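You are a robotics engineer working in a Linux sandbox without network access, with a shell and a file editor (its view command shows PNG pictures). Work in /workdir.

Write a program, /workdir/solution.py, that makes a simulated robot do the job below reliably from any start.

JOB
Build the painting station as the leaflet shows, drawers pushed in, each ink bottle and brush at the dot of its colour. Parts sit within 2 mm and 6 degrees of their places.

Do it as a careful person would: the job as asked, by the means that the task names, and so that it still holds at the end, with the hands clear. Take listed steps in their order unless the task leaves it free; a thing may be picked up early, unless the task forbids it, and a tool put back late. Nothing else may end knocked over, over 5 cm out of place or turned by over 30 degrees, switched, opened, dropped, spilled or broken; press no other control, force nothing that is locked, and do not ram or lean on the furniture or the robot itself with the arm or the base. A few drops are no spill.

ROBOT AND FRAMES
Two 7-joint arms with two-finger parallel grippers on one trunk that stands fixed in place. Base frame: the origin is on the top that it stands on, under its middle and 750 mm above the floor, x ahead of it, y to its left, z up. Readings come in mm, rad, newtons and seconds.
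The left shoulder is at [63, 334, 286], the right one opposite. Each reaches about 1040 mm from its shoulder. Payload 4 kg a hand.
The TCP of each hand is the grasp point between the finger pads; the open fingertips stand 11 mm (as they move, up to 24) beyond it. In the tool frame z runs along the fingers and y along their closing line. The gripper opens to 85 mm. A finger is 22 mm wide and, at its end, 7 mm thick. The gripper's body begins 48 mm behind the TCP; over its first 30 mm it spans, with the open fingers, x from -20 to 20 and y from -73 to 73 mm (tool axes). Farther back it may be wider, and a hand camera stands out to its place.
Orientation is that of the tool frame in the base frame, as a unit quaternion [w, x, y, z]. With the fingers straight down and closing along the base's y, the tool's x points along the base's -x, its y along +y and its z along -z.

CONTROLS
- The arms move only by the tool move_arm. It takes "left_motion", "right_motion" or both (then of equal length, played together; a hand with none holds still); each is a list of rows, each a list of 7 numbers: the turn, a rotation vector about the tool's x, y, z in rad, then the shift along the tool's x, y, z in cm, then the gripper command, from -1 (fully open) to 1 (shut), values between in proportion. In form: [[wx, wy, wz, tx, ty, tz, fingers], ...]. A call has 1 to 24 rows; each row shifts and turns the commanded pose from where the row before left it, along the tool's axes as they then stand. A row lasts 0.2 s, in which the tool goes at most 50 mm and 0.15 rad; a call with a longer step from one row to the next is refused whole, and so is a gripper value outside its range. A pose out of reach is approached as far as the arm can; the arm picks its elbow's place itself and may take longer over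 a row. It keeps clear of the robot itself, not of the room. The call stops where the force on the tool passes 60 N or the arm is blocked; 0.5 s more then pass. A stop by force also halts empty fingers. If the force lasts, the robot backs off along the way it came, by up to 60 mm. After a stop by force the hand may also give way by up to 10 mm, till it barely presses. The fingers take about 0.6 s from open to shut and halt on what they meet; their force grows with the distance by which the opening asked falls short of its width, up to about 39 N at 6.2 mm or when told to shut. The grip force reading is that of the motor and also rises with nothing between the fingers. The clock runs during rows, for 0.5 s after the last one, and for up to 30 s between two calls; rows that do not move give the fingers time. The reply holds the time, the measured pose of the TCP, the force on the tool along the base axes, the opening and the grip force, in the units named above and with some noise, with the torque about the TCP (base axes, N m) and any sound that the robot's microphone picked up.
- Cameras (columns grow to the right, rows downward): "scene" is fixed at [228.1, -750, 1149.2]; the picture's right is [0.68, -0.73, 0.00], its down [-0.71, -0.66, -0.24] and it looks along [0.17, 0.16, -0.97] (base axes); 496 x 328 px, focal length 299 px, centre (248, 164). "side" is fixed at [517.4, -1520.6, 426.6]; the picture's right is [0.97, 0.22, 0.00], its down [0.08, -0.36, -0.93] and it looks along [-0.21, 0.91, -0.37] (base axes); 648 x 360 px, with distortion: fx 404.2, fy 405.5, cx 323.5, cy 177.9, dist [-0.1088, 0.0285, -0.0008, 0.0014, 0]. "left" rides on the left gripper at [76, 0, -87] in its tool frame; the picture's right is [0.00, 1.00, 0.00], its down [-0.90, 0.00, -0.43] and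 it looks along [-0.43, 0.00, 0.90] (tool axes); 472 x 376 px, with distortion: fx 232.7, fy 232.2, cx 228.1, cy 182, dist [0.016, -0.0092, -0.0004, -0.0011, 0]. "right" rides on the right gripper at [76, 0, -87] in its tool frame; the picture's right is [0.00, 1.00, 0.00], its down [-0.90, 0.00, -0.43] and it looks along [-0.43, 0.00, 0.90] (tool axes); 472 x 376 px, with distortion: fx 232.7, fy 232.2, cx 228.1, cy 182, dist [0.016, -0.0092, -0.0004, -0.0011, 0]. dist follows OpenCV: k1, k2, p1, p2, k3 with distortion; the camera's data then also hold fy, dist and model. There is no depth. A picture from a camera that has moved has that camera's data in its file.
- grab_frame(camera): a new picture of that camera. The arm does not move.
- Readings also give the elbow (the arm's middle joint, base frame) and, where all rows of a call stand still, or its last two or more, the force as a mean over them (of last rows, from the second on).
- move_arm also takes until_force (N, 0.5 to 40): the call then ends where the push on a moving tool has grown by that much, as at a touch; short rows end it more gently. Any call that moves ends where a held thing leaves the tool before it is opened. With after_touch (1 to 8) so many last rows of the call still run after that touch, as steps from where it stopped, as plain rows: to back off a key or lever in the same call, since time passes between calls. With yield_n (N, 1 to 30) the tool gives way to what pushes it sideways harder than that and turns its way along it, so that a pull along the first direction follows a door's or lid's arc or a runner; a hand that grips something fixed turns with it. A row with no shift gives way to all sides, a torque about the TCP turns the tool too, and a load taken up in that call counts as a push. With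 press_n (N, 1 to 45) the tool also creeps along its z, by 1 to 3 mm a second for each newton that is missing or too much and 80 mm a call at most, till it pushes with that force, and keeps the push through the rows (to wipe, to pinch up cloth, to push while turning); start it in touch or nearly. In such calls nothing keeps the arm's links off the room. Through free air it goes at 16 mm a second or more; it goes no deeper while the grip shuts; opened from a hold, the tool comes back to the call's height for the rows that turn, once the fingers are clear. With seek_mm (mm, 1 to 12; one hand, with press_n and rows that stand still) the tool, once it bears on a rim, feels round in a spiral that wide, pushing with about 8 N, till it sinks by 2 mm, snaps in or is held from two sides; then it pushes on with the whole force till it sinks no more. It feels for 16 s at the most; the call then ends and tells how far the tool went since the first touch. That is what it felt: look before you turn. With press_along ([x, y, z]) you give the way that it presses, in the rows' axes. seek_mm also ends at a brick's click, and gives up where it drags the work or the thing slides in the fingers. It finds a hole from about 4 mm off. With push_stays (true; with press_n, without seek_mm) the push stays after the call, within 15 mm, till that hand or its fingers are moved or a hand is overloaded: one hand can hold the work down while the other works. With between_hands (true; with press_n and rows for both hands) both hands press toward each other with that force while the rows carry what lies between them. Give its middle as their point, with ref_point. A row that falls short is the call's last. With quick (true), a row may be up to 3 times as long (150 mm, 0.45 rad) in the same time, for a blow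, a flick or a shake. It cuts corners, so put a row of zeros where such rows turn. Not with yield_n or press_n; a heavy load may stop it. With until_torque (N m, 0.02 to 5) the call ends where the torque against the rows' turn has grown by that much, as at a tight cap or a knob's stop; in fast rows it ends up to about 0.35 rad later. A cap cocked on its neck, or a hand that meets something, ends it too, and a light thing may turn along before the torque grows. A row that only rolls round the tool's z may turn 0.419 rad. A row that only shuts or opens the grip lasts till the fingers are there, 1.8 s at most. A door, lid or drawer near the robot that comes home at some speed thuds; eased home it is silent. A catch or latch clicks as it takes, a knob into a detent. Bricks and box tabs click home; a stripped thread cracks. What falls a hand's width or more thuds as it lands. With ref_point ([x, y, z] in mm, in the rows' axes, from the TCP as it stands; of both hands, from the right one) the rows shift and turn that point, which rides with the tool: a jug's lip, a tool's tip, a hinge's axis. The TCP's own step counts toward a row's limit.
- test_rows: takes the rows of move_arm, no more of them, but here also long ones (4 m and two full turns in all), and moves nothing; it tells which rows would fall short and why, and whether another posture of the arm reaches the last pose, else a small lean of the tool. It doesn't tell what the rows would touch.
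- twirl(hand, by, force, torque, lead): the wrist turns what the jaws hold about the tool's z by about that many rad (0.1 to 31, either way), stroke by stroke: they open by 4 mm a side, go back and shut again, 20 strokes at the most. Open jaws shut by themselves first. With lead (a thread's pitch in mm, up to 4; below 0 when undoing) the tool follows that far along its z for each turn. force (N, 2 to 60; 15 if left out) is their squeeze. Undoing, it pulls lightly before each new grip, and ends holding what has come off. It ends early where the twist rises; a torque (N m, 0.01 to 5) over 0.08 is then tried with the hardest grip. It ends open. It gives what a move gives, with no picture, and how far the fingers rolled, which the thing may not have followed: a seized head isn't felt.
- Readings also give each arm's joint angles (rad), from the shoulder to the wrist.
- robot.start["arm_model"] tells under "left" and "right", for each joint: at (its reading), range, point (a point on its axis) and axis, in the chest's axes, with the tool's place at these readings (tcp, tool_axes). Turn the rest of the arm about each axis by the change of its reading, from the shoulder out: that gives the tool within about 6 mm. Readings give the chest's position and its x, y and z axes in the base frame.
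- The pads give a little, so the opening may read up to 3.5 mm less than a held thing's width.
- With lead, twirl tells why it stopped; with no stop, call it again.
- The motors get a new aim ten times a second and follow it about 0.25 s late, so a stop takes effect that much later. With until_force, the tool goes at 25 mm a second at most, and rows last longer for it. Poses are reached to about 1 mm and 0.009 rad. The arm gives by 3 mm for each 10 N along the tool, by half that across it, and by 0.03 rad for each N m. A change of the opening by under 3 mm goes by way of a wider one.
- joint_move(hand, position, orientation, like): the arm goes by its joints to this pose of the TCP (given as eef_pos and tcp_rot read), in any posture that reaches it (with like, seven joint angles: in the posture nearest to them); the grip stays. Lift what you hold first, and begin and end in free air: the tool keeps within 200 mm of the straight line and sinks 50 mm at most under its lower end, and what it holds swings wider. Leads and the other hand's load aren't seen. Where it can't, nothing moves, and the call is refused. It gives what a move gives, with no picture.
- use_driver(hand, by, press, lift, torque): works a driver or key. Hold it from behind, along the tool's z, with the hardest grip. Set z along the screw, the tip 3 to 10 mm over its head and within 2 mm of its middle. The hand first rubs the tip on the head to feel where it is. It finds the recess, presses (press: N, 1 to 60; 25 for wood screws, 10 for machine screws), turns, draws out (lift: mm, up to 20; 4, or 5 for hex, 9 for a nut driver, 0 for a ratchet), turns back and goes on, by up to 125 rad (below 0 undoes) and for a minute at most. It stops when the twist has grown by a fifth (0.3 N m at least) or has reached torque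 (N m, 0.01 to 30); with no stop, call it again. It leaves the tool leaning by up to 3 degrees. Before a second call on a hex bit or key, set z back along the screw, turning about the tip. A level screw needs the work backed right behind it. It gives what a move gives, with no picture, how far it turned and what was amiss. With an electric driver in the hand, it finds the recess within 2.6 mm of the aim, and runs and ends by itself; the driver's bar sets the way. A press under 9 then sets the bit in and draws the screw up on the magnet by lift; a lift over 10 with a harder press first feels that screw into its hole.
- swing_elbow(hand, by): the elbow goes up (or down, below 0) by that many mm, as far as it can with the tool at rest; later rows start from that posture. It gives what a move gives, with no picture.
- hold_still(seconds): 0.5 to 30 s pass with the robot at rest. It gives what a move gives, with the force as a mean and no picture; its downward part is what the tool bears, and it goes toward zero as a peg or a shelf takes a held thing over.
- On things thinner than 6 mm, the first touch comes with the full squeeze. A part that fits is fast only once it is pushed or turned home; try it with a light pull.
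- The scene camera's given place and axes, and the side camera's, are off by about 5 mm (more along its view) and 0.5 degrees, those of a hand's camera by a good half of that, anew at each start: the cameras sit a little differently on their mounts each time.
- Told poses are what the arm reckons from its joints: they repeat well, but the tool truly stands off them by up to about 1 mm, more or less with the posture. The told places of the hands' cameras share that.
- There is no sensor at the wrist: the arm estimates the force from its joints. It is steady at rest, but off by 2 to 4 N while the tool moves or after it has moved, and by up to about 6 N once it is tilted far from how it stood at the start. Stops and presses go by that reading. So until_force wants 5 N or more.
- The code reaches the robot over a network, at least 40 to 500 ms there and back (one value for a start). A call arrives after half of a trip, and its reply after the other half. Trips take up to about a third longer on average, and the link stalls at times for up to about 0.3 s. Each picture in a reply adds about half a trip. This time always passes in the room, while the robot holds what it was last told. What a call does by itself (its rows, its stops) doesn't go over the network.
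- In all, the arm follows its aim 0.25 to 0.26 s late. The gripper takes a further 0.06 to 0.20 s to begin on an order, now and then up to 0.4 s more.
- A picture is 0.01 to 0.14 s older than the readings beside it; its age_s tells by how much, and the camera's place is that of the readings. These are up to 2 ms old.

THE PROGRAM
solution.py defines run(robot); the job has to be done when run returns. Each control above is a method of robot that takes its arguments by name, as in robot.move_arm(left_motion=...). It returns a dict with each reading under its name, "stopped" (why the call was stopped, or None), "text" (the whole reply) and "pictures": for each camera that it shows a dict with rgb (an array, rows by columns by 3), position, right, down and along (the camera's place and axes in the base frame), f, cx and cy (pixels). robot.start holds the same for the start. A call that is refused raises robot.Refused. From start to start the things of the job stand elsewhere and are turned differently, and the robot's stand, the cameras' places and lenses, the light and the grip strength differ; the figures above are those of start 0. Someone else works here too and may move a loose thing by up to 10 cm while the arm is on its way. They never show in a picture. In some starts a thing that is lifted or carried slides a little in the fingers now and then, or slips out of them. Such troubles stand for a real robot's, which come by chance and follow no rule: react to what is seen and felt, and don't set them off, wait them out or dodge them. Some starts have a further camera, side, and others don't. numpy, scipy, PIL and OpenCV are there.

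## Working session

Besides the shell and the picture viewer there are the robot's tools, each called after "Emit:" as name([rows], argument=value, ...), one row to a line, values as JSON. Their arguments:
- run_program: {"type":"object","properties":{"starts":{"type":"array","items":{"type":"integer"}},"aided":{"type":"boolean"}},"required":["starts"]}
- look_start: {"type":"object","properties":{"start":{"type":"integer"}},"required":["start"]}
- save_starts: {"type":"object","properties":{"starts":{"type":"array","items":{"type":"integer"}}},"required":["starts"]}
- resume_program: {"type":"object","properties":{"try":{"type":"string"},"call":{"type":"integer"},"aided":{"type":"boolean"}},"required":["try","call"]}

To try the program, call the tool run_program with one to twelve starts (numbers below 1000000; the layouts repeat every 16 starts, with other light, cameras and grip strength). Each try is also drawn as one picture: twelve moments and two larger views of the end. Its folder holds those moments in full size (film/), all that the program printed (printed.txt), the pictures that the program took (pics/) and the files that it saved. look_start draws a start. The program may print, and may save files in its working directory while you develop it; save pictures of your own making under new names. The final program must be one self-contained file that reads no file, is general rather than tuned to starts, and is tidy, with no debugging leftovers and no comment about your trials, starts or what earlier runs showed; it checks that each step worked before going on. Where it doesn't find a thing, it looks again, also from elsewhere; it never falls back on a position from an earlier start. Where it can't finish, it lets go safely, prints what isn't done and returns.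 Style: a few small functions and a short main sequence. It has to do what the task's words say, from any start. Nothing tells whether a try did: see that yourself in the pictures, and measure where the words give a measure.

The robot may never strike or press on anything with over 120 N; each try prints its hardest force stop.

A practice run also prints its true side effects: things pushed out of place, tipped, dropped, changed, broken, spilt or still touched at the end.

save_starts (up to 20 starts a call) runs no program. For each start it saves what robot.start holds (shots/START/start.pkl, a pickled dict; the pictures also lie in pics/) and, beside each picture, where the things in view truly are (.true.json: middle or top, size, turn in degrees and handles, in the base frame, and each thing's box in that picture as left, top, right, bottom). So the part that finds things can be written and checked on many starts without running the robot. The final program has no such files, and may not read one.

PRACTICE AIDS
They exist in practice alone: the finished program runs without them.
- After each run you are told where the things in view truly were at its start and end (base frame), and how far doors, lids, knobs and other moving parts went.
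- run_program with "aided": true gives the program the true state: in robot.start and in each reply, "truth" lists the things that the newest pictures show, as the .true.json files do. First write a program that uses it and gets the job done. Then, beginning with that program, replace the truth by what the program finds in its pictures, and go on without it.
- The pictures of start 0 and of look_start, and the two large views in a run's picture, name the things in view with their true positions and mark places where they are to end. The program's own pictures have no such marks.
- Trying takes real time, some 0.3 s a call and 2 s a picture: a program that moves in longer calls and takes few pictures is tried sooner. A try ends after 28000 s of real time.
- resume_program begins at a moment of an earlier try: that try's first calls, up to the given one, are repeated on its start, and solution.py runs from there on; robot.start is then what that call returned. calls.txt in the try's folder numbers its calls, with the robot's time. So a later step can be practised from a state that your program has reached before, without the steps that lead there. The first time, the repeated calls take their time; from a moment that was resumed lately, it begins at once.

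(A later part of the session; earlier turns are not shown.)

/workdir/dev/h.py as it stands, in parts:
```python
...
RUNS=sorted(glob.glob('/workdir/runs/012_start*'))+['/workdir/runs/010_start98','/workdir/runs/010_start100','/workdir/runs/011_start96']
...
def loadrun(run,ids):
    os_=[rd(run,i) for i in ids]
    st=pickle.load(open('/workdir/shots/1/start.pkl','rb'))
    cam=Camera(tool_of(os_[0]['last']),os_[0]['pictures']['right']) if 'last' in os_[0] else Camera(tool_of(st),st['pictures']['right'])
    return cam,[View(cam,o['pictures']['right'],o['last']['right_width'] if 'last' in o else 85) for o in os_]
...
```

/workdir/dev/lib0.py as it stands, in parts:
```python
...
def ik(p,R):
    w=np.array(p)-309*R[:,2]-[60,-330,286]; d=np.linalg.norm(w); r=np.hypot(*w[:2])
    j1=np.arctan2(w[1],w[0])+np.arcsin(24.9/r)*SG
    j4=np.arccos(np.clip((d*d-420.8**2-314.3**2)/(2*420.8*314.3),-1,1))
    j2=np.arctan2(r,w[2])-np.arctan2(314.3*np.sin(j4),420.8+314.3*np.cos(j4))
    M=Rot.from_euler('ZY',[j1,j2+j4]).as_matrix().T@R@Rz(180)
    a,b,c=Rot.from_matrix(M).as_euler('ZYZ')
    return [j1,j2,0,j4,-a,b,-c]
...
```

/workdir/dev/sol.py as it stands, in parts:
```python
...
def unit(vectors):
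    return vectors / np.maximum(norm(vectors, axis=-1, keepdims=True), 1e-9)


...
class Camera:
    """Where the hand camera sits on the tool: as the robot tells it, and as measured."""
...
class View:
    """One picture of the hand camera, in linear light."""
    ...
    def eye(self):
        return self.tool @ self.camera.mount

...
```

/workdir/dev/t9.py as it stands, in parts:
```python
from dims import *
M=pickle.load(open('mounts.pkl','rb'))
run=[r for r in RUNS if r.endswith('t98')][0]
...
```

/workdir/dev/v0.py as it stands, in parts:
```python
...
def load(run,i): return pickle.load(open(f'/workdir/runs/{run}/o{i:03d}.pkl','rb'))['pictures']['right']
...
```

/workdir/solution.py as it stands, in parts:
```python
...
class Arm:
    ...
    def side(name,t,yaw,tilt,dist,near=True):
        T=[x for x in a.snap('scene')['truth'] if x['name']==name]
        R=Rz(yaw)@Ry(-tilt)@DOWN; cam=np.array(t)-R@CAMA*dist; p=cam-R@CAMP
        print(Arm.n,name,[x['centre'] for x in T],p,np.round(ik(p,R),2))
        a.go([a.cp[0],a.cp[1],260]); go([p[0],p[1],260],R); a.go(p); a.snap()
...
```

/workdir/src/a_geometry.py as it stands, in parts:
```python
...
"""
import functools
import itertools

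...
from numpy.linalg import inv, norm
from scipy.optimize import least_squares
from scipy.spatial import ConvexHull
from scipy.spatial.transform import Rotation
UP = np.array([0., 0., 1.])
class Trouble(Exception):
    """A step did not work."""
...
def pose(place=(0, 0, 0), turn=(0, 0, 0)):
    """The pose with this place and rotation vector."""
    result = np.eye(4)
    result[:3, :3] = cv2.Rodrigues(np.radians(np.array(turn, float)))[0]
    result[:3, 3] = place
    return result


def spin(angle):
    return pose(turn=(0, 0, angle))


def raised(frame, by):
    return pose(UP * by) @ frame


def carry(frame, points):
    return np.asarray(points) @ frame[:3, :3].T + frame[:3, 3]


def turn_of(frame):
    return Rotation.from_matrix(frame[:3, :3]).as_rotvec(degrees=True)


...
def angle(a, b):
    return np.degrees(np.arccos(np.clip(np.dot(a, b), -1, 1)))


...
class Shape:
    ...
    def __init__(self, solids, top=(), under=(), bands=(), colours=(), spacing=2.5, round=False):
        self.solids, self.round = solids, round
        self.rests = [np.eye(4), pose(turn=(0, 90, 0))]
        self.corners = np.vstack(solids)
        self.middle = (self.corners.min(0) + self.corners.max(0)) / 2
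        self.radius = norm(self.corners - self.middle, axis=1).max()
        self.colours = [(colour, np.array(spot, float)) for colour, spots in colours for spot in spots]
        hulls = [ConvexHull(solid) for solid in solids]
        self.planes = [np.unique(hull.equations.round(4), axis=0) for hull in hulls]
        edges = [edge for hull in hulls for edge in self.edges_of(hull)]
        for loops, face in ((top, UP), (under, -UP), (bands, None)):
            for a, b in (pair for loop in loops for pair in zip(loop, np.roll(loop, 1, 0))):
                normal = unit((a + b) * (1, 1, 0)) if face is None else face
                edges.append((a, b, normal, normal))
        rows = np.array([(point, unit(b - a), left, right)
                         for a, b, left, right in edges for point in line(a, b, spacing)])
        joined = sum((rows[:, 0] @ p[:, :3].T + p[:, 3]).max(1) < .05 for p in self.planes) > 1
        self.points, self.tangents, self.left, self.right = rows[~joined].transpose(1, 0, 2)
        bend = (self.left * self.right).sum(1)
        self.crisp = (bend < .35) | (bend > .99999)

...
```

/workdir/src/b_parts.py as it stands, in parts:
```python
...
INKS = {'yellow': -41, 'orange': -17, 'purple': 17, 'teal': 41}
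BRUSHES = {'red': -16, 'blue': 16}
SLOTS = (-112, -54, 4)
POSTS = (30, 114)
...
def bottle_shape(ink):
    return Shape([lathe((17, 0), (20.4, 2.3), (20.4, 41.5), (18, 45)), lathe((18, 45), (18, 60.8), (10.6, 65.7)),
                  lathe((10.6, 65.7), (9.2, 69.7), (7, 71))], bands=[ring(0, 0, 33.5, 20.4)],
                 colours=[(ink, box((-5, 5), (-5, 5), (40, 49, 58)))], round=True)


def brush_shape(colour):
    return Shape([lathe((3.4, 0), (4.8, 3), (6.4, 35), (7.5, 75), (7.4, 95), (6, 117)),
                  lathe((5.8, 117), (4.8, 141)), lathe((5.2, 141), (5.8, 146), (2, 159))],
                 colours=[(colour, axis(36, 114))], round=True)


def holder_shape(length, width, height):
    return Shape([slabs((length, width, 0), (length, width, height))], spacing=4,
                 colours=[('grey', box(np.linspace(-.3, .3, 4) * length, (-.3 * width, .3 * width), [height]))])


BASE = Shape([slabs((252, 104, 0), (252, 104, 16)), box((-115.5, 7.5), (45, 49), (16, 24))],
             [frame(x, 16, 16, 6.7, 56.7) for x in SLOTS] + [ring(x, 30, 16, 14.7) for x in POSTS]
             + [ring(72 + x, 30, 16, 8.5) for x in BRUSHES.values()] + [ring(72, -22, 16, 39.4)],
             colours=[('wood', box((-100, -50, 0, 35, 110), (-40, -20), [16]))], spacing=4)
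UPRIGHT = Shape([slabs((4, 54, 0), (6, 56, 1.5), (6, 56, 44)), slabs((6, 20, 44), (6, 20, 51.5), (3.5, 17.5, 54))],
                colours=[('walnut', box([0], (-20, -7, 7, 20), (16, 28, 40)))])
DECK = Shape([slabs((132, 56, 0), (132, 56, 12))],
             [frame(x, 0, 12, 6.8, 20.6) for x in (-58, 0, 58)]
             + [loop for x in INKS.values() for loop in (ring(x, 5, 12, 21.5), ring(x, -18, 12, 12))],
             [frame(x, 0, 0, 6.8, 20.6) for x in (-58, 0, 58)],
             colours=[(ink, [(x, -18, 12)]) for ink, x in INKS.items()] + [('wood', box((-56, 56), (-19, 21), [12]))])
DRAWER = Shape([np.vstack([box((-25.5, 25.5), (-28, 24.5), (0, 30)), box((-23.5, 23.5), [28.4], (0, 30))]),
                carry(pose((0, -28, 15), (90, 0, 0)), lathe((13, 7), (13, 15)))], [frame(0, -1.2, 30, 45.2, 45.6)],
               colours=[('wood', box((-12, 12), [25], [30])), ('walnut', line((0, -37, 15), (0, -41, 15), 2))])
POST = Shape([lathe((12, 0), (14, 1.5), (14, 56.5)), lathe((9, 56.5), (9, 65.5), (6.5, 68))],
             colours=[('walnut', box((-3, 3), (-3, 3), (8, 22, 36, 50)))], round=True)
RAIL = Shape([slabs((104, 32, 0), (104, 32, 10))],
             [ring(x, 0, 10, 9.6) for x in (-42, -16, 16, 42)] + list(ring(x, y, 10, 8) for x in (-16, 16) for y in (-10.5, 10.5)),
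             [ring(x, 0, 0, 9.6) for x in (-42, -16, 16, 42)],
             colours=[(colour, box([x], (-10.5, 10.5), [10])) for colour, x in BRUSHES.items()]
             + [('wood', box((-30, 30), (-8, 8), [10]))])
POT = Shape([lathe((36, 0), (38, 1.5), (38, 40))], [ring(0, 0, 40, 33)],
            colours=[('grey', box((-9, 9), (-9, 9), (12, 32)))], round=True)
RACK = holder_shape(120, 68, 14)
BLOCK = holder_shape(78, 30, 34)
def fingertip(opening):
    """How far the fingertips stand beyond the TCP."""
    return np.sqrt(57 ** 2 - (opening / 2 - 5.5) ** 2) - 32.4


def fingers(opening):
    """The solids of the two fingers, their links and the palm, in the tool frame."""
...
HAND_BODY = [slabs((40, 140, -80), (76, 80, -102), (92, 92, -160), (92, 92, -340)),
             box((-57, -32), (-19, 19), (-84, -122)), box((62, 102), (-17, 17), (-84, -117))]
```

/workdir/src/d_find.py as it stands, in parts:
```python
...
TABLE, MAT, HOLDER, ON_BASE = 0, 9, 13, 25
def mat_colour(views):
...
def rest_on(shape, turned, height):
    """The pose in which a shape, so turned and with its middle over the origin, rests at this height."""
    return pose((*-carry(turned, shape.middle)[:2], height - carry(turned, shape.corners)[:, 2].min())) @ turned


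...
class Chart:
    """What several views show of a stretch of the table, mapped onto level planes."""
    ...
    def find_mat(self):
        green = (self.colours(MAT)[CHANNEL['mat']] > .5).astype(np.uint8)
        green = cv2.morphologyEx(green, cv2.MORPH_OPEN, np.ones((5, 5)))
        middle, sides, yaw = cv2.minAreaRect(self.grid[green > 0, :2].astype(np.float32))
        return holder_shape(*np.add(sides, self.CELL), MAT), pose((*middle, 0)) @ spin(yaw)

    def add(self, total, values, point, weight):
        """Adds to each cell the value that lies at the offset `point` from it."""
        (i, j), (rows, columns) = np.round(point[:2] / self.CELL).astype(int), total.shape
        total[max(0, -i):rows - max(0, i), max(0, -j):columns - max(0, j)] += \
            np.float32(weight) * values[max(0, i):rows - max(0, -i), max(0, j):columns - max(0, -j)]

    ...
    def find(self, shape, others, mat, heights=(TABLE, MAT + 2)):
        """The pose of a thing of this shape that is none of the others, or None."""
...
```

```bash
cd /workdir
cat > src/e_arm.py <<'E'
# ---------------------------------------------------------------- the arm

UPPER_ARM, FOREARM, HAND = 420.8, 314.3, 309
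DOWN = pose(turn=(0, 180, 0))
EASY_RANGE = np.array([(-130, 70), (-12, 120), (-90, 90), (20, 141), (-110, 110), (20, 112), (-160, 160)])


def rows_between(a, b):
    """How many rows a brisk move from one pose to the other takes."""
    step = inv(a) @ b
    return max(norm(step[:3, 3]) / 36, norm(carry(step, -UP * HAND) + UP * HAND) / 36, norm(turn_of(step)) / 8)


def straight(a, b, pace=1):
    """The poses, one for each row, along the line from a to b."""
    step, count = inv(a) @ b, int(rows_between(a, b) / pace) + 1
    return [a @ pose(step[:3, 3] * k / count, turn_of(step) * k / count) for k in range(1, count + 1)]


def tool_in(reply, hand):
    w, *xyz = reply[hand + '_tcp_rot']
    return pose(reply[hand + '_eef_pos'], Rotation.from_quat([*xyz, w]).as_rotvec(degrees=True))


class Arm:
    """The right arm with its gripper and camera."""

    def __init__(self, robot):
        self.robot, self.opening = robot, 85
        self.note(robot.start)
        swivel, pivot = robot.start['arm_model']['right']['point'][:2]
        self.shoulder = np.add(robot.start['chest position'], (*swivel[:2], pivot[2]))
        self.camera = Camera(self.tool, robot.start['pictures']['right'])

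    def note(self, reply):
        self.tool, self.width = tool_in(reply, 'right'), reply['right_width']
        self.angles, self.stopped = np.degrees(reply['right_joint angles']), reply['stopped']

    def joints(self, tool):
        """The joint angles that reach a pose with the elbow straight up."""
        x, y, z = wrist = carry(tool, -UP * HAND) - self.shoulder
        elbow = np.arccos(np.clip((wrist @ wrist - UPPER_ARM ** 2 - FOREARM ** 2) / (2 * UPPER_ARM * FOREARM), -1, 1))
        lift = np.arctan2(np.hypot(x, y), z) - np.arctan2(FOREARM * np.sin(elbow), UPPER_ARM + FOREARM * np.cos(elbow))
        swing, lift, elbow = np.degrees([np.arctan2(y, x), lift, elbow])
        hand = tilt(-lift - elbow) @ spin(-swing) @ tool
        roll, twist = np.degrees([np.arctan2(hand[1, 2], hand[0, 2]), np.arctan2(-hand[2, 1], hand[2, 0])])
        return np.array([swing, lift, 0, elbow, -roll, angle(hand[:3, 2], UP), -twist])

    def tool_at(self, joints):
        swing, lift, _, elbow, roll, bend, twist = joints
        wrist = pose(self.shoulder) @ spin(swing) @ tilt(lift) @ pose(UP * UPPER_ARM) @ tilt(elbow) @ pose(UP * FOREARM)
        return wrist @ spin(-roll) @ tilt(bend) @ spin(180 - twist) @ pose(UP * HAND)

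    def strain(self, tool):
        """How awkward a pose is: nothing if it is easy to reach, infinite if it is out of reach."""
        slack = np.abs(EASY_RANGE.T - self.joints(tool).clip(*EASY_RANGE.T)).min(0)
        return np.sum(np.maximum(1 - slack / 20, 0) ** 2) if slack.all() else np.inf

    def arc(self, target):
        """Poses on the way to the target that turn all joints evenly, within their ranges."""
        first, last = self.joints(self.tool), self.joints(target)
        first[6] += 360 * round((self.angles[6] - first[6]) / 360)
        poses = [self.tool_at(joints) for joints in np.linspace(first, last, 9)]
        count = int(8.3 * max(map(rows_between, poses, poses[1:]))) + 2
        poses = [self.tool_at(joints) for joints in np.linspace(first, last, count)]
        return [raised(at, z - at[2, 3]) for at, z in zip(poses, np.linspace(self.tool[2, 3], target[2, 3], count))]

    def follow(self, poses, pace=1, **options):
        """Moves from pose to pose in straight lines; tells whether it got through without a stop."""
        path = [self.tool]
        for target in poses:
            path += straight(path[-1], target, pace)
        steps = [inv(a) @ b for a, b in zip(path, path[1:])]
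        rows = [[*np.radians(turn_of(step)).tolist(), *(step[:3, 3] / 10).tolist(), 1 - self.opening / 42.5]
                for step in steps]
        for k in range(0, len(rows), 24):
            self.note(self.robot.move_arm(right_motion=rows[k:k + 24], **options))
            if self.stopped:
                return False
        if rows_between(self.tool, path[-1]) > .12:
            self.note(self.robot.hold_still(seconds=.6))
        return True

    def go(self, *poses, pace=1):
        if not self.follow(poses, pace):
            raise Trouble(f'the arm was stopped ({self.stopped})')

    def set_fingers(self, opening):
        self.opening = float(min(opening, 85))
        self.go(self.tool, self.tool, self.tool)

    def unwind(self):
        """Brings the elbow back up if it has wandered to the side."""
        if abs(self.angles[2]) > 40:
            *xyz, w = Rotation.from_matrix(self.tool[:3, :3]).as_quat().tolist()
            with contextlib.suppress(self.robot.Refused):
                self.note(self.robot.joint_move(hand='right', position=self.tool[:3, 3].tolist(), orientation=[w, *xyz],
                                                like=np.radians(self.joints(self.tool)).tolist()))

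    def look(self):
        view = View(self.camera, self.robot.grab_frame(camera='right')['pictures']['right'], self.width)
        self.tool = view.tool
        return view


def make_room(robot):
    """Moves the left hand to its own side of the table."""
    shift = tool_in(robot.start, 'left')[:3, :3].T @ (0, 3.6, 0)
    robot.move_arm(left_motion=[[0, 0, 0, *shift.tolist(), -1]] * 7)


E
python - <<'E'
import re
p='/workdir/src/a_geometry.py'; s=open(p).read()
s=s.replace("import functools\n","import contextlib\nimport functools\n").replace("from scipy.optimize import least_squares\n","")
s=s.replace('''def raised(frame, by):''','''def tilt(angle):
    return pose(turn=(0, angle, 0))


def raised(frame, by):''')
s=s.replace("self.rests = [np.eye(4), pose(turn=(0, 90, 0))]","self.rests = [np.eye(4), tilt(90)]")
open(p,'w').write(s)
p='/workdir/src/d_find.py'; s=open(p).read()
s=re.sub(r" +self\.log\.append.*\n","",s)
open(p,'w').write(s)
E
cat > dev/t10.py <<'E'
from h import *
import lib0
class R: start=pickle.load(open('/workdir/shots/1/start.pkl','rb'))
a=Arm(R)
print(a.shoulder,a.angles,a.joints(a.tool))
for k in range(4):
    T=pose((np.random.uniform(200,500),np.random.uniform(-900,-300),100),np.random.randn(3)*20)@spin(np.random.uniform(0,360))@DOWN
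    j=a.joints(T); print(j,np.degrees(lib0.ik(T[:3,3],T[:3,:3])),abs(a.tool_at(j)-T).max(),a.strain(T),len(a.arc(T)))
E
cd dev && python t10.py; cat ../runs/012_start97/solution.py | tail -25
```

```text
[  59.9 -330.1  285.8] [-73.28  25.61  24.41  84.22 -10.89  72.48 -81.3 ] [-89.05  24.82   0.    83.53  -0.12  71.54 -91.14]
[-38.49  64.73   0.    47.66  18.2  100.4  136.47] [-37.97  64.74   0.    47.68  17.91 100.52 135.99] 3.126388037344441e-13 0.17624173132469123 39
[ -83.08   60.95    0.     53.36  -30.25   80.6  -178.5 ] [ -82.55   60.98    0.     53.33  -30.4    80.35 -178.93] 1.1368683772161603e-13 inf 14
[  7.8   23.43   0.   127.43  28.97  34.01 -26.6 ] [  8.9   23.45   0.   127.46  28.74  34.22 -27.48] 2.2737367544323206e-13 0.19323571665582023 27
[ -54.69   55.52    0.     72.37  -29.74   83.8  -131.92] [ -54.1    55.54    0.     72.37  -30.05   83.55 -132.32] 1.1368683772161603e-13 0.0 15
    return [j1,j2,0,j4,-a,b,-c]
SG=0.25
def jm(s,p,R):
    q=Rot.from_matrix(R).as_quat(); t=s.o['time']; like=ik(p,R); w=time.time()
    o=s.upd(s.r.joint_move(hand=s.h,position=[float(x) for x in p],orientation=[float(q[3]),*map(float,q[:3])],like=[float(x) for x in like]))
    s.cp=np.array(p,float); s.cR=R

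    return o
Arm.jm=jm
def run(robot):
    a=Arm(robot); l=Arm(robot,'left')
    def go(p,R):
        a.go(p,R)
        if abs(a.o['right_joint angles'][2])>.5: a.jm(p,R)
    l.go(l.p+[0,250,0])
    a.go([a.p[0],a.p[1],350]); go([330,-680,320],Rz(90)@DOWN); R=Rz(180)@DOWN
    for x,ys in ((254,(-880,-680,-480,-280)),(444,(-280,-480,-680,-860))):
        for y in ys:
            go([x+(30 if y==-280 and x<300 else 0),y,243],R); a.snap()
    o=a.snap('scene')
    b=[t for t in o['truth'] if t['name']=='station base'][0]
    p=np.array([*b['centre'][:2],140])+[20,0,0]
    az=np.degrees(np.arctan2(p[1]+330,p[0]-60))
    for k in (135,45,-45,-135):
        go(p,Rz(az+180+k)@DOWN); a.snap()
```

```bash
cd /workdir && cat > src/f_plan.py <<'E'
# ---------------------------------------------------------------- choosing grips and ways

def skin(solids, spacing):
    """Points spread over the faces of these solids."""
    points = []
    for solid in solids:
        for a, b, c in solid[ConvexHull(solid).simplices]:
            n = int(max(norm(b - a), norm(c - a), norm(c - b)) / spacing) + 1
            points += [a + (b - a) * i / n + (c - a) * j / n for i in range(n + 1) for j in range(n + 1 - i)]
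    return np.array(points)[np.unique(np.round(np.array(points) / spacing * 2), axis=0, return_index=True)[1]]


@functools.cache
def hand_skin(opening):
    return np.vstack([*fingers(opening), skin(fingers(opening), 4), skin(HAND_BODY, 8)])


class Heights:
    """How high things stand, seen from above and widened by a margin; the leaflet and the arm's column included."""
    CELL, CORNER, SIZE = 2, np.array([-200, -1300]), np.array([500, 700])

    def __init__(self, arm, things, margin):
        x, y = np.indices(self.SIZE) * self.CELL + self.CORNER[:, None, None]
        column = np.hypot(x - arm.shoulder[0], y - arm.shoulder[1]) < 58
        self.map = np.zeros(self.SIZE, np.float32)
        for solid in sorted((carry(at, s) for shape, at in things for s in shape.solids), key=lambda s: s[:, 2].max()):
            cv2.fillConvexPoly(self.map, cv2.convexHull(self.cells(solid)[:, ::-1].copy()), solid[:, 2].max())
        self.map = np.maximum(self.map, np.where(column, 380, np.clip((125 - x) / .56, 0, 290))).astype(np.float32)
        self.map = cv2.dilate(self.map, cv2.getStructuringElement(cv2.MORPH_ELLIPSE, (margin + 1,) * 2))

    def cells(self, points):
        return np.round((points[:, :2] - self.CORNER) / self.CELL).clip(0, self.SIZE - 1).astype(np.int32)

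    def gap(self, at, points, floor=0):
        """How far these points, carried to the pose, could sink before they touch."""
        points = carry(at, points)
        return (points[:, 2] - np.maximum(self.map[tuple(self.cells(points).T)], floor)).min()


class Planner:
    """Weighs the ways to take a part and to set it down among the other things."""

    def __init__(self, arm, part, others):
        self.arm, self.part = arm, part
        self.tight, self.wide = Heights(arm, others, 2), Heights(arm, others, 8)

    def cost(self, tool, *openings):
        """How awkward it is to come down to this pose with the fingers so far open."""
        strain = self.arm.strain(tool) + self.arm.strain(raised(tool, 100)) / 2
        if strain == np.inf or min(self.tight.gap(tool, hand_skin(opening)) for opening in openings) < 1:
            return np.inf
        crowded = self.wide.gap(tool, hand_skin(max(openings))) < 0
        return strain + crowded + (angle(tool[:3, 2], -UP) / 25) ** 2

    def grasps(self, at):
        """For each way to hold the part that lies at this pose: the cost, the tool's pose and the part's pose in it."""
        shape, grip = self.part.shape, self.part.grip
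        own, pads = Heights(self.arm, [(shape, at)], 2), np.vstack(fingers(grip.width)[0:3:2])
        if shape.round:
            at = at @ spin(np.degrees(np.arctan2(at[2, 1], at[2, 0])))
        for contact, lean in itertools.product(grip.contacts, range(-180, 180, 15)):
            options = []
            for same in (at @ spin(turn) for turn in self.part.turns):
                tool = same @ contact @ tilt(lean) @ pose(UP * (grip.depth - fingertip(grip.width)))
                if angle(tool[:3, 2], -UP) > 65 or abs(tool[2, 1]) > .45:
                    continue
                tool = raised(tool, max(0, 1.5 - self.tight.gap(tool, pads)))
                bite = (same @ contact)[2, 3] - carry(tool, pads)[:, 2].min()
                if bite > 1 and own.gap(tool, hand_skin(grip.width + OPEN_TO_TAKE)) > 0:
                    detour = np.abs(self.arm.joints(tool) - self.arm.angles)[6] / 300
                    cost = self.cost(tool, grip.width, grip.width + OPEN_TO_TAKE) + detour + 3 / bite
                    options.append((cost, tool, inv(tool) @ same))
            if min((cost for cost, _, _ in options), default=np.inf) < np.inf:
                yield min(options, key=lambda option: option[0])

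    def landing(self, hold, targets):
        """The cost of the best of the targets for a part so held, and that target."""
        width = self.part.grip.width
        sight = unit(carry(inv(hold), self.arm.camera.mount[:3, 3]))
        end_on = max(0, 25 - angle(sight, UP)) / 8
        return min(((self.cost(target @ inv(hold), width, width + OPEN_TO_LEAVE) + end_on, target) for target in targets),
                   key=lambda option: option[0], default=(np.inf, None))

    def best(self, grasps, targets):
        """The cheapest move of the part to one of the targets, as (cost, grasp, target)."""
        moves = [(cost + more, tool, target) for cost, tool, hold in grasps for more, target in [self.landing(hold, targets)]]
        return min(moves, key=lambda move: move[0], default=(np.inf, None, None))

    def free_spot(self):
        """A place on the mat, in easy reach, with room around it."""
        room = cv2.distanceTransform((np.abs(self.tight.map - MAT) < 1).astype(np.uint8), cv2.DIST_L2, 5) * Heights.CELL
        x, y = np.indices(room.shape) * Heights.CELL + Heights.CORNER[:, None, None]
        unease = np.abs(np.hypot(x - self.arm.shoulder[0], y - self.arm.shoulder[1]) - 450)
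        best = np.argmax(np.minimum(room, self.part.shape.radius + 35) - unease / 10)
        return pose((x.flat[best], y.flat[best], 0))

    def rests(self, turned):
        """Poses in which the part, so turned, rests on the free spot."""
        spot = self.free_spot()
        return [spot @ spin(yaw) @ rest_on(self.part.shape, turned, MAT) for yaw in range(0, 360, 30)]

    def move(self, goals):
        """The grasp and the target of the part's next move: to its goal, or else to a rest that is handier."""
        grasps = list(self.grasps(self.part.at))
        direct = self.best(grasps, goals)
        if direct[0] < 6:
            return direct[1:]
        moves = [direct]
        for turned in self.part.shape.rests:
            for rest in self.rests(turned)[::3 if self.part.shape.round and turned[2, 2] else 1]:
                first = self.best(grasps, [rest])
                if first[0] < np.inf:
                    moves.append((first[0] + self.best(self.grasps(rest), goals)[0] + 2, *first[1:]))
        cost, grasp, target = min(moves, key=lambda move: move[0])
        if cost == np.inf:
            raise Trouble('no grip reaches it')
        return grasp, target


E
cat >> src/b_parts.py <<'E'

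OPEN_TO_TAKE, OPEN_TO_LEAVE = 14, 8


class Grip:
    """Where the pads take a part: its width there, how deep that point lies in the jaws, and their direction."""

    def __init__(self, width, depth, points, across=(0, 180)):
        self.width, self.depth = width, depth
        self.contacts = [pose(point) @ spin(turn) @ tilt(180) for point in points for turn in across]


class Thing:
    """Something on the table; a part also has a goal on the station, into which it sinks by so much."""

    def __init__(self, name, shape, goal=(0, 0, 0), sink=0, grip=None):
        self.name, self.shape, self.goal, self.sink, self.grip = name, shape, pose(goal), sink, grip
        self.turns = range(0, 360, 15 if shape.round else 180 if shape is UPRIGHT else 360)
        self.at, self.fitted = None, False


def leaflet():
    """The parts in the order in which the leaflet fits them."""
    return [*(Thing('upright', UPRIGHT, (x, 16, 6), 10, Grip(56, 11, [(0, 0, 35)], [0])) for x in SLOTS),
            Thing('deck', DECK, (-54, 16, 50), 10, Grip(56, 5, [(0, 0, 6)])),
            *(Thing('drawer', DRAWER, (x, 16.6, 16), 0, Grip(51, 11, [(0, -15, 21)], (90, -90))) for x in (-83, -25)),
            *(Thing('post', POST, (x, 30, 6), 10, Grip(14, 14, [(0, 0, 44)], [0])) for x in POSTS),
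            Thing('rail', RAIL, (72, 30, 62.5), 11.5, Grip(32, 4, [(0, 0, 5)])),
            Thing('water pot', POT, (72, -22, 10), 6, Grip(38, 11, [(0, 0, 29)], [0])),
            *(Thing(f'{ink} bottle', bottle_shape(ink), (x - 54, 21, 56), 6, Grip(20.4, 10, [(0, 0, 32)], [0]))
              for ink, x in INKS.items()),
            *(Thing(f'{colour} brush', brush_shape(colour), (72 + x, 30, 6), 66.5, Grip(7.5, 12, [(0, 0, 100)], [0]))
              for colour, x in BRUSHES.items())]


E
python - <<'E'
p='/workdir/src/b_parts.py'; s=open(p).read()
s=s.replace("(-84, -117))]\n\n\nOPEN_TO","(-84, -117))]\nOPEN_TO").replace("(-84, -117))]\n\nOPEN_TO","(-84, -117))]\nOPEN_TO")
open(p,'w').write(s)
E
tail -c 200 src/d_find.py; cat > dev/t11.py <<'E'
# detect worlds once and store them
from h import *
M=pickle.load(open('mounts.pkl','rb'))
for run in RUNS[int(sys.argv[1])::2]:
    cam,V=loadrun(run,range(8)); cam.mount=M[run]; cam.mat=mat_colour(V)
    ch=Chart(V,(100,620),(-1170,-130)); others=[]; mat=ch.find_mat()
    P=leaflet(); T=[Thing('base',BASE),Thing('rack',RACK),Thing('block',BLOCK)]+P
    for t in sorted(T,key=lambda t:t.shape in (DRAWER,POST)):
        t.at=ch.find(t.shape,others,mat)
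        if t.at is None: print(run,'MISS',t.name)
        else: others.append((t.shape,t.at))
    pickle.dump(dict(mat=(mat[0].corners.max(0),mat[1]),at=[t.at for t in T]),open('/workdir/dev/world%d.pkl'%(int(run.split('start')[1])%16),'wb'))
E
cd dev; export OMP_NUM_THREADS=1 OPENBLAS_NUM_THREADS=1; (python t11.py 0 & python t11.py 1; wait); ls world*
```

```text
e > best and possible(at):
                    best, found = value, at
                if best > .85:
                    break
            if best > .72:
                break
        return found


world0.pkl
world1.pkl
world10.pkl
world11.pkl
world12.pkl
world13.pkl
world14.pkl
world2.pkl
world3.pkl
world4.pkl
world5.pkl
world6.pkl
world7.pkl
world8.pkl
world9.pkl
```

```bash
cd /workdir/dev && cat > t12.py <<'E'
from h import *
class R: start=pickle.load(open('/workdir/shots/0/start.pkl','rb'))
for k in (map(int,sys.argv[1:]) if sys.argv[1:] else range(15)):
    t0=time.time(); a=Arm(R); W=pickle.load(open(f'world{k}.pkl','rb')); m=W['mat']
    mat=(holder_shape(m[0][0]*2,m[0][1]*2,9),m[1])
    P=leaflet(); T=[Thing('base',BASE),Thing('rack',RACK),Thing('block',BLOCK)]+P
    for t,at in zip(T,W['at']): t.at=at
    out=[]
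    for p in P:
        for n in range(4):
            pl=Planner(a,p,[mat]+[(t.shape,t.at) for t in T if t is not p])
            goals=[T[0].at@p.goal@pose((0,-34*(p.shape is DRAWER),0))@spin(u) for u in p.turns]
            try: g,tg=pl.move(goals)
            except Trouble as e: out.append(f'{p.name} FAIL'); p.at=T[0].at@p.goal; break
            hold=inv(g)@p.at
            if p.shape.round:
                hold=min((h for c,t_,h in pl.grasps(p.at) if np.allclose(t_,g)),key=lambda h:0)
            elif p.shape is UPRIGHT: hold=[h for c,t_,h in pl.grasps(p.at) if np.allclose(t_,g)][0]
            pt=tg@inv(hold); fin=any(tg is x for x in goals)
            c1=pl.cost(g,p.grip.width); c2=pl.cost(pt,p.grip.width)
            t1,t2=angle(g[:3,2],-UP),angle(pt[:3,2],-UP)
            if not fin or t1>3 or t2>3 or c1+c2>2: out.append(f"{p.name[:3]}{p.name.split()[-1][:2]} {t1:.0f}/{t2:.0f} {c1:.1f}/{c2:.1f}"+('' if fin else ' relay'))
            p.at=T[0].at@p.goal if fin else tg
            if fin: break
    print(k,round(time.time()-t0),'; '.join(out),flush=True)
E
export OMP_NUM_THREADS=1 OPENBLAS_NUM_THREADS=1; (python t12.py 0 1 2 3 4 5 6 & python t12.py 7 8 9 10 11 12 13 14; wait)
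```

```text
7 8 uprup 15/15 0.4/0.7; uprup 15/15 0.4/0.4; drawer FAIL; drawer FAIL; pospo 15/15 0.9/1.4; pospo 15/15 0.7/0.4; yelbo 15/15 0.4/0.4; redbr 30/30 1.9/1.4; blubr 30/30 1.8/1.4
0 10 uprup 15/15 0.4/0.4; decde 0/0 0.2/0.3 relay; drawer FAIL; post FAIL; pospo 15/15 0.9/1.3; raira 15/15 0.9/0.6; watpo 15/15 0.4/0.6; purbo 30/30 1.4/1.4 relay; purbo 30/60 1.8/7.1; redbr 30/30 1.9/1.4; blubr 30/30 1.8/2.9
8 7 uprup 15/15 0.4/0.4; dradr 15/15 1.0/2.0; pospo 15/15 0.8/0.4 relay; pospo 15/15 0.5/0.4; orabo 15/15 0.4/1.4; redbr 30/30 1.9/1.4; blubr 15/15 1.4/0.4
1 5 uprup 15/15 0.4/0.4; pospo 15/15 0.9/1.4; pospo 15/15 0.7/0.5; raira 15/15 0.4/0.4 relay; raira 15/15 0.4/0.4; watpo 30/30 1.7/1.4; redbr 30/30 1.9/1.4; blubr 30/30 1.8/2.4
9 6 uprup 15/15 0.4/0.8; uprup 15/15 0.4/0.4; uprup 15/15 0.4/0.4; drawer FAIL; drawer FAIL; pospo 15/15 0.9/1.4; pospo 15/15 0.8/0.4; watpo 8/15 0.1/0.4; orabo 15/15 0.4/1.4; redbr 30/30 1.8/1.4; blubr 30/30 1.8/1.4
2 7 drawer FAIL; pospo 15/15 0.4/0.4 relay; pospo 15/15 0.4/0.4; raira 23/15 2.1/2.0; watpo 15/15 0.4/0.4; purbo 15/15 0.6/1.6; teabo 15/15 0.4/2.0; redbr 15/15 1.1/0.4; blubr 15/15 0.9/0.5
10 6 drawer FAIL; pospo 15/15 0.4/1.4; pospo 15/15 0.4/0.4; raira 21/15 0.8/0.4; purbo 30/30 2.8/1.4; redbr 15/15 1.0/0.4; blubr 15/15 0.7/0.4
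3 8 pospo 15/15 0.4/0.4 relay; pospo 15/15 0.4/0.4; raira 15/15 0.4/0.4; purbo 15/15 0.4/1.6; redbr 15/15 1.1/0.4; blubr 15/15 1.0/0.6
11 5 uprup 15/15 0.4/0.4; drawer FAIL; pospo 15/15 1.0/1.4; pospo 15/15 0.8/0.5; raira 15/15 1.8/0.4 relay; raira 15/15 0.4/0.4; watpo 15/15 0.4/0.4; orabo 15/15 0.4/2.4; purple bottle FAIL; redbr 30/30 1.9/1.4; blubr 30/30 1.8/2.4
12 6 uprup 15/15 0.4/0.4; dradr 45/45 3.9/3.5 relay; pospo 15/15 0.4/1.4; pospo 15/15 0.4/1.4; raira 15/15 0.4/0.6; watpo 15/15 0.4/0.8; redbr 15/15 0.8/0.4; blubr 30/30 1.5/3.1
4 7 uprup 15/15 0.4/0.4; pospo 15/15 1.0/0.4 relay; pospo 0/0 0.0/2.2; pospo 15/15 0.8/0.6; raira 51/45 4.6/3.2 relay; raira 15/15 0.4/0.4; watpo 15/15 0.4/0.4; redbr 30/30 1.8/1.4; blubr 30/30 1.8/2.5
13 8 uprup 15/15 0.4/0.4; drawer FAIL; pospo 15/15 0.4/0.4 relay; pospo 0/0 0.0/2.1; pospo 15/15 0.4/0.4; raira 15/15 0.3/0.4; watpo 15/15 0.5/0.4; redbr 15/15 0.9/0.4; blubr 15/15 1.1/0.7
5 8 uprup 15/15 0.4/0.4; drawer FAIL; pospo 15/15 0.9/0.4 relay; pospo 0/0 0.0/2.1; pospo 15/15 0.7/0.5; watpo 15/15 0.4/0.4; redbr 30/30 1.8/1.4; blubr 30/30 1.8/2.5
6 8 pospo 15/15 0.5/0.4 relay; pospo 15/15 0.8/0.4; raira 15/15 0.4/0.4; watpo 30/30 2.4/1.4; redbr 30/30 1.9/1.4; blubr 15/15 1.6/0.5
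14 8 dradr 0/0 0.0/0.2 relay; pospo 15/15 0.4/1.5; pospo 15/15 0.4/0.3; raira 15/15 1.1/0.6; purbo 30/30 1.4/1.4 relay; purbo 45/45 4.0/3.3; redbr 15/15 0.9/0.3; blubr 15/15 0.9/0.4
```

```bash
cd /workdir/dev && cat > t13.py <<'E'
from h import *
class R: start=pickle.load(open('/workdir/shots/0/start.pkl','rb'))
a=Arm(R)
def pol(at): d=at[:2,3]-a.shoulder[:2]; return norm(d),np.degrees(np.arctan2(d[1],d[0]))
for k in range(15):
    W=pickle.load(open(f'world{k}.pkl','rb')); b=W['at'][0]; P=leaflet()
    yaw=np.degrees(np.arctan2(b[1,0],b[0,0]))
    print(k,'base',b[:2,3].round(),round(yaw),'goal r',[round(pol(b@p.goal)[0]) for p in P[:10]],'pick r',[round(pol(t)[0]) for t in W['at'][3:13]], 'drawer j7',[round(a.joints(b@p.goal@pose((0,-49,30))@spin(90)@DOWN)[6]) for p in P[4:6]],[round(a.joints(t@spin(90)@DOWN)[6]) for t in W['at'][7:9]])
for r in (160,180,200,220,240,260): print(r,[a.joints(pose((60+r,-330,z))@spin(180)@DOWN)[[1,3]].round() for z in (40,60,100,160,200)])
E
python t13.py
```

```text
0 base [ 246. -571.] 106 goal r [406, 350, 295, 350, 378, 323, 266, 188, 227, 251] pick r [565, 522, 479, 440, 510, 732, 225, 211, 342, 286] drawer j7 [68, 64] [63, -84]
1 base [ 275. -599.] 90 goal r [431, 380, 332, 380, 405, 355, 303, 242, 271, 309] pick r [566, 480, 523, 458, 700, 522, 211, 225, 332, 165] drawer j7 [55, 50] [66, -103]
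2 base [ 325. -601.] 90 goal r [456, 409, 365, 409, 432, 386, 336, 283, 308, 349] pick r [581, 496, 538, 514, 580, 707, 272, 261, 236, 314] drawer j7 [50, 45] [-100, 94]
3 base [ 326. -587.] 91 goal r [446, 399, 356, 399, 422, 377, 327, 275, 299, 341] pick r [570, 485, 527, 497, 508, 676, 267, 259, 410, 451] drawer j7 [49, 44] [-37, 135]
4 base [ 278. -580.] 91 goal r [416, 366, 319, 366, 390, 341, 290, 231, 259, 298] pick r [550, 463, 507, 469, 517, 613, 209, 219, 416, 318] drawer j7 [53, 48] [31, -15]
5 base [ 280. -590.] 90 goal r [425, 375, 328, 375, 400, 351, 299, 240, 268, 307] pick r [516, 472, 559, 467, 707, 501, 215, 226, 354, 293] drawer j7 [54, 48] [-95, -30]
6 base [ 232. -647.] 66 goal r [428, 385, 346, 385, 406, 364, 319, 277, 296, 342] pick r [593, 506, 550, 543, 626, 552, 241, 221, 315, 143] drawer j7 [44, 38] [-170, 63]
7 base [ 200. -627.] -94 goal r [248, 292, 340, 292, 270, 316, 370, 444, 406, 385] pick r [524, 567, 481, 455, 692, 525, 211, 225, 424, 342] drawer j7 [-121, -115] [136, -61]
8 base [ 255. -654.] -61 goal r [268, 325, 383, 325, 296, 354, 410, 494, 452, 450] pick r [571, 615, 528, 495, 586, 680, 221, 247, 413, 376] drawer j7 [-87, -87] [-170, -51]
9 base [ 298. -539.] -89 goal r [271, 297, 331, 297, 283, 314, 359, 420, 389, 355] pick r [504, 461, 547, 453, 539, 675, 211, 220, 366, 394] drawer j7 [-148, -138] [94, 121]
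10 base [ 314. -607.] -92 goal r [320, 352, 390, 352, 336, 371, 418, 482, 449, 417] pick r [616, 574, 531, 526, 576, 690, 288, 269, 247, 388] drawer j7 [-141, -134] [161, 171]
11 base [ 270. -598.] 89 goal r [426, 375, 328, 375, 400, 351, 298, 238, 266, 305] pick r [561, 518, 475, 515, 578, 681, 209, 222, 192, 329] drawer j7 [55, 50] [-28, -127]
12 base [ 291. -522.] 123 goal r [406, 349, 292, 349, 377, 320, 264, 183, 223, 242] pick r [443, 484, 526, 503, 605, 504, 266, 264, 460, 433] drawer j7 [72, 69] [-112, 54]
13 base [ 322. -546.] 90 goal r [411, 366, 325, 366, 388, 345, 298, 254, 274, 319] pick r [530, 446, 488, 498, 524, 553, 259, 258, 376, 251] drawer j7 [45, 39] [-126, 60]
14 base [ 304. -584.] 43 goal r [353, 340, 336, 340, 345, 336, 324, 343, 331, 382] pick r [563, 480, 521, 523, 634, 571, 267, 273, 253, 375] drawer j7 [11, 2] [44, -178]
160 [array([ 27., 159.]), array([ 19., 157.]), array([  7., 153.]), array([ -7., 145.]), array([-13., 139.])]
180 [array([ 26., 155.]), array([ 20., 153.]), array([  9., 150.]), array([ -4., 142.]), array([ -9., 137.])]
200 [array([ 26., 151.]), array([ 21., 150.]), array([ 11., 147.]), array([ -1., 140.]), array([ -6., 135.])]
220 [array([ 27., 148.]), array([ 22., 146.]), array([ 13., 143.]), array([  2., 137.]), array([ -3., 132.])]
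240 [array([ 27., 144.]), array([ 23., 143.]), array([ 15., 140.]), array([  4., 134.]), array([ -1., 130.])]
260 [array([ 28., 141.]), array([ 24., 140.]), array([ 16., 137.]), array([  7., 131.]), array([  2., 127.])]
```

```bash
cd /workdir/dev && cat > t14.py <<'E'
from h import *
class R: start=pickle.load(open('/workdir/shots/0/start.pkl','rb'))
a=Arm(R)
for k,i in [tuple(map(int,s.split(','))) for s in sys.argv[1:]]:
    W=pickle.load(open(f'world{k}.pkl','rb')); m=W['mat']; mat=(holder_shape(m[0][0]*2,m[0][1]*2,9),m[1])
    P=leaflet(); T=[Thing('base',BASE),Thing('rack',RACK),Thing('block',BLOCK)]+P
    for t,at in zip(T,W['at']): t.at=at
    for p in P[:i]: p.at=T[0].at@p.goal
    p=P[i]; pl=Planner(a,p,[mat]+[(t.shape,t.at) for t in T if t is not p])
    print(k,p.name,p.at[:3,3],p.at[:3,2],p.at[:3,0])
    goals=[T[0].at@p.goal@pose((0,-34*(p.shape is DRAWER),0))@spin(u) for u in p.turns]
    for c,t,h in pl.grasps(p.at):
        o=[(a.strain(g@inv(h)),pl.tight.gap(g@inv(h),hand_skin(p.grip.width+8))) for g in goals]
        print('  %.1f tilt %.0f'%(c,angle(t[:3,2],-UP)),a.joints(t).round(),'rel',round(angle(h[:3,2],-UP)),'place',np.array(sorted(o,key=lambda x:x[0]+(x[1]<1)*9)[0]))
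E
python t14.py 7,4 7,5 9,4 13,4 13,5 0,5 0,6 11,12 4,8
```

```text
7 drawer [ 359.68 -953.98    9.34] [-0.01 -0.    1.  ] [-0.95  0.33 -0.01]
  1.4 tilt 15 [-58.  59.   0.  63.  15.  49. 120.] rel 15 place [   inf -26.91]
  1.2 tilt 1 [-64.  66.   0.  44.  -1.  70. 135.] rel 0 place [  inf 11.45]
  0.6 tilt 1 [-64.  66.   0.  44.  -1.  70. -45.] rel 0 place [  inf 11.45]
  0.8 tilt 15 [-58.  59.   0.  63.  15.  49. -60.] rel 15 place [ inf 8.93]
  1.8 tilt 30 [-52.  56.   0.  77.  42.  37. -89.] rel 30 place [ inf 4.99]
7 drawer [ 333.62 -777.78    8.56] [0. 0. 1.] [ 0.88 -0.48 -0.  ]
  3.9 tilt 45 [-76.  73.   0.  46. -28.  96. -36.] rel 45 place [   0.78 -152.3 ]
  1.9 tilt 30 [-72.  62.   0.  63. -22.  78. -38.] rel 30 place [  1.15 -93.62]
  0.9 tilt 15 [-67.  53.   0.  77. -13.  60. -44.] rel 15 place [   inf -34.07]
  1.5 tilt 15 [-67.  53.   0.  77. -13.  60. 136.] rel 15 place [ inf 8.92]
  2.6 tilt 30 [-72.  62.   0.  63. -22.  78. 142.] rel 30 place [  inf -2.16]
  4.6 tilt 45 [-76.  73.   0.  46. -28.  96. 144.] rel 45 place [    inf -107.36]
9 drawer [ 291.33 -816.64    8.53] [-0.01 -0.    1.  ] [-0.48  0.88  0.  ]
  4.0 tilt 45 [-40.  61.   0.  77.  45.  69.  42.] rel 45 place [ inf 6.34]
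  2.2 tilt 30 [-47.  54.   0.  82.  35.  57.  53.] rel 30 place [ inf 7.28]
  1.2 tilt 15 [-54.  49.   0.  85.  19.  49.  70.] rel 15 place [ inf 5.69]
  1.0 tilt 0 [-63.  48.   0.  86.  -1.  46.  92.] rel 0 place [ inf 3.31]
  1.4 tilt 15 [-72.  50.   0.  84. -20.  50. 114.] rel 15 place [  inf -2.02]
  2.6 tilt 30 [-80.  55.   0.  80. -34.  60. 129.] rel 30 place [   inf -16.26]
  4.4 tilt 45 [-86.  62.   0.  74. -43.  72. 138.] rel 45 place [   inf -22.94]
  2.0 tilt 30 [-80.  55.   0.  80. -34.  60. -51.] rel 30 place [  0.   -16.26]
  0.8 tilt 15 [-72.  50.   0.  84. -20.  50. -66.] rel 15 place [ 0.33 -2.02]
  0.4 tilt 0 [-63.  48.   0.  86.  -1.  46. -88.] rel 0 place [ inf 3.31]
  0.6 tilt 15 [ -54.   49.    0.   85.   19.   49. -110.] rel 15 place [ inf 5.73]
  1.6 tilt 30 [ -47.   54.    0.   82.   35.   57. -127.] rel 30 place [ inf 7.28]
  3.4 tilt 45 [ -40.   61.    0.   77.   45.   69. -138.] rel 45 place [ inf 6.34]
13 drawer [ 382.45 -743.29    8.89] [0. 0. 1.] [ 0.03 -1.    0.  ]
13 drawer [ 328.18 -813.5     8.87] [-0. -0.  1.] [0.03 1.   0.  ]
  5.1 tilt 45 [-44.  79.   0.  32.  29. 104.  40.] rel 45 place [0.   6.36]
  2.2 tilt 30 [-48.  66.   0.  53.  21.  83.  40.] rel 30 place [0.   7.16]
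  1.2 tilt 15 [-53.  56.   0.  69.  13.  65.  45.] rel 15 place [0.   8.88]
  0.9 tilt 0 [-60.  50.   0.  81.  -0.  49.  58.] rel 0 place [ 0.31 11.4 ]
  1.3 tilt 15 [-67.  47.   0.  90. -23.  38.  83.] rel 15 place [  inf -2.15]
  2.5 tilt 30 [-76.  49.   0.  97. -52.  38. 117.] rel 30 place [  inf -16.4]
  4.4 tilt 45 [-83.  54.   0.  99. -72.  48. 143.] rel 45 place [   inf -22.96]
  4.8 tilt 45 [-83.  54.   0.  99. -72.  48. -37.] rel 45 place [   inf -22.96]
  1.9 tilt 30 [-76.  49.   0.  97. -52.  38. -63.] rel 30 place [  1.91 -16.4 ]
  0.7 tilt 15 [-67.  47.   0.  90. -23.  38. -97.] rel 15 place [  inf -2.15]
  0.3 tilt 0 [ -60.   50.    0.   81.   -0.   49. -122.] rel 0 place [ 0.31 11.4 ]
  0.6 tilt 15 [ -53.   56.    0.   69.   13.   65. -135.] rel 15 place [0.61 8.88]
  1.6 tilt 30 [ -48.   66.    0.   53.   21.   83. -140.] rel 30 place [ inf 7.16]
  4.5 tilt 45 [ -44.   79.    0.   32.   29.  104. -140.] rel 45 place [ inf 6.36]
0 drawer [  244.23 -1037.99    -0.27] [ 0. -0.  1.] [ 0.35 -0.94 -0.01]
0 post [ 270.28 -408.9     9.  ] [ 0. -0.  1.] [ 1.   -0.02 -0.  ]
  6.4 tilt 60 [-47.  58.   0. 103. -18.  78.  -7.] rel 60 place [  0.  -53.1]
  3.8 tilt 45 [-52.  46.   0. 118. -25.  59. -10.] rel 45 place [  0.  -17.3]
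  2.1 tilt 30 [-34.  37.   0. 121. -12.  51.  -9.] rel 30 place [ 0.   -9.03]
  1.3 tilt 15 [-21.  28.   0. 131.  -1.  35.  -1.] rel 15 place [  0.02 -10.26]
  2.2 tilt 15 [  -6.   26.    0.  137.   21.   30. -156.] rel 15 place [  0.52 -28.14]
11 purple bottle [ 388.23 -975.66   10.73] [-0.05 -1.    0.  ] [ 0.04 -0.   -1.  ]
  5.8 tilt 45 [-53.  61.   0.  81.  88.  27.  61.] rel 135 place [    inf -209.31]
  2.8 tilt 30 [-57.  61.   0.  67.  34.  31. 118.] rel 120 place [    inf -190.28]
  1.7 tilt 15 [-61.  68.   0.  45.  10.  55. 143.] rel 105 place [   0.05 -114.63]
  1.0 tilt 15 [-61.  68.   0.  45.  10.  55. -37.] rel 105 place [  0.21 -74.94]
  2.2 tilt 30 [-57.  61.   0.  67.  34.  31. -62.] rel 120 place [    inf -130.06]
  4.2 tilt 45 [ -53.   61.    0.   81.   88.   27. -119.] rel 135 place [    inf -209.02]
4 rail [ 457.   -205.16    7.08] [-0.01  0.14  0.99] [ 0.63  0.77 -0.11]
  5.6 tilt 51 [32. 71.  0. 59. 19. 99. 11.] rel 45 place [ inf 20.5]
```

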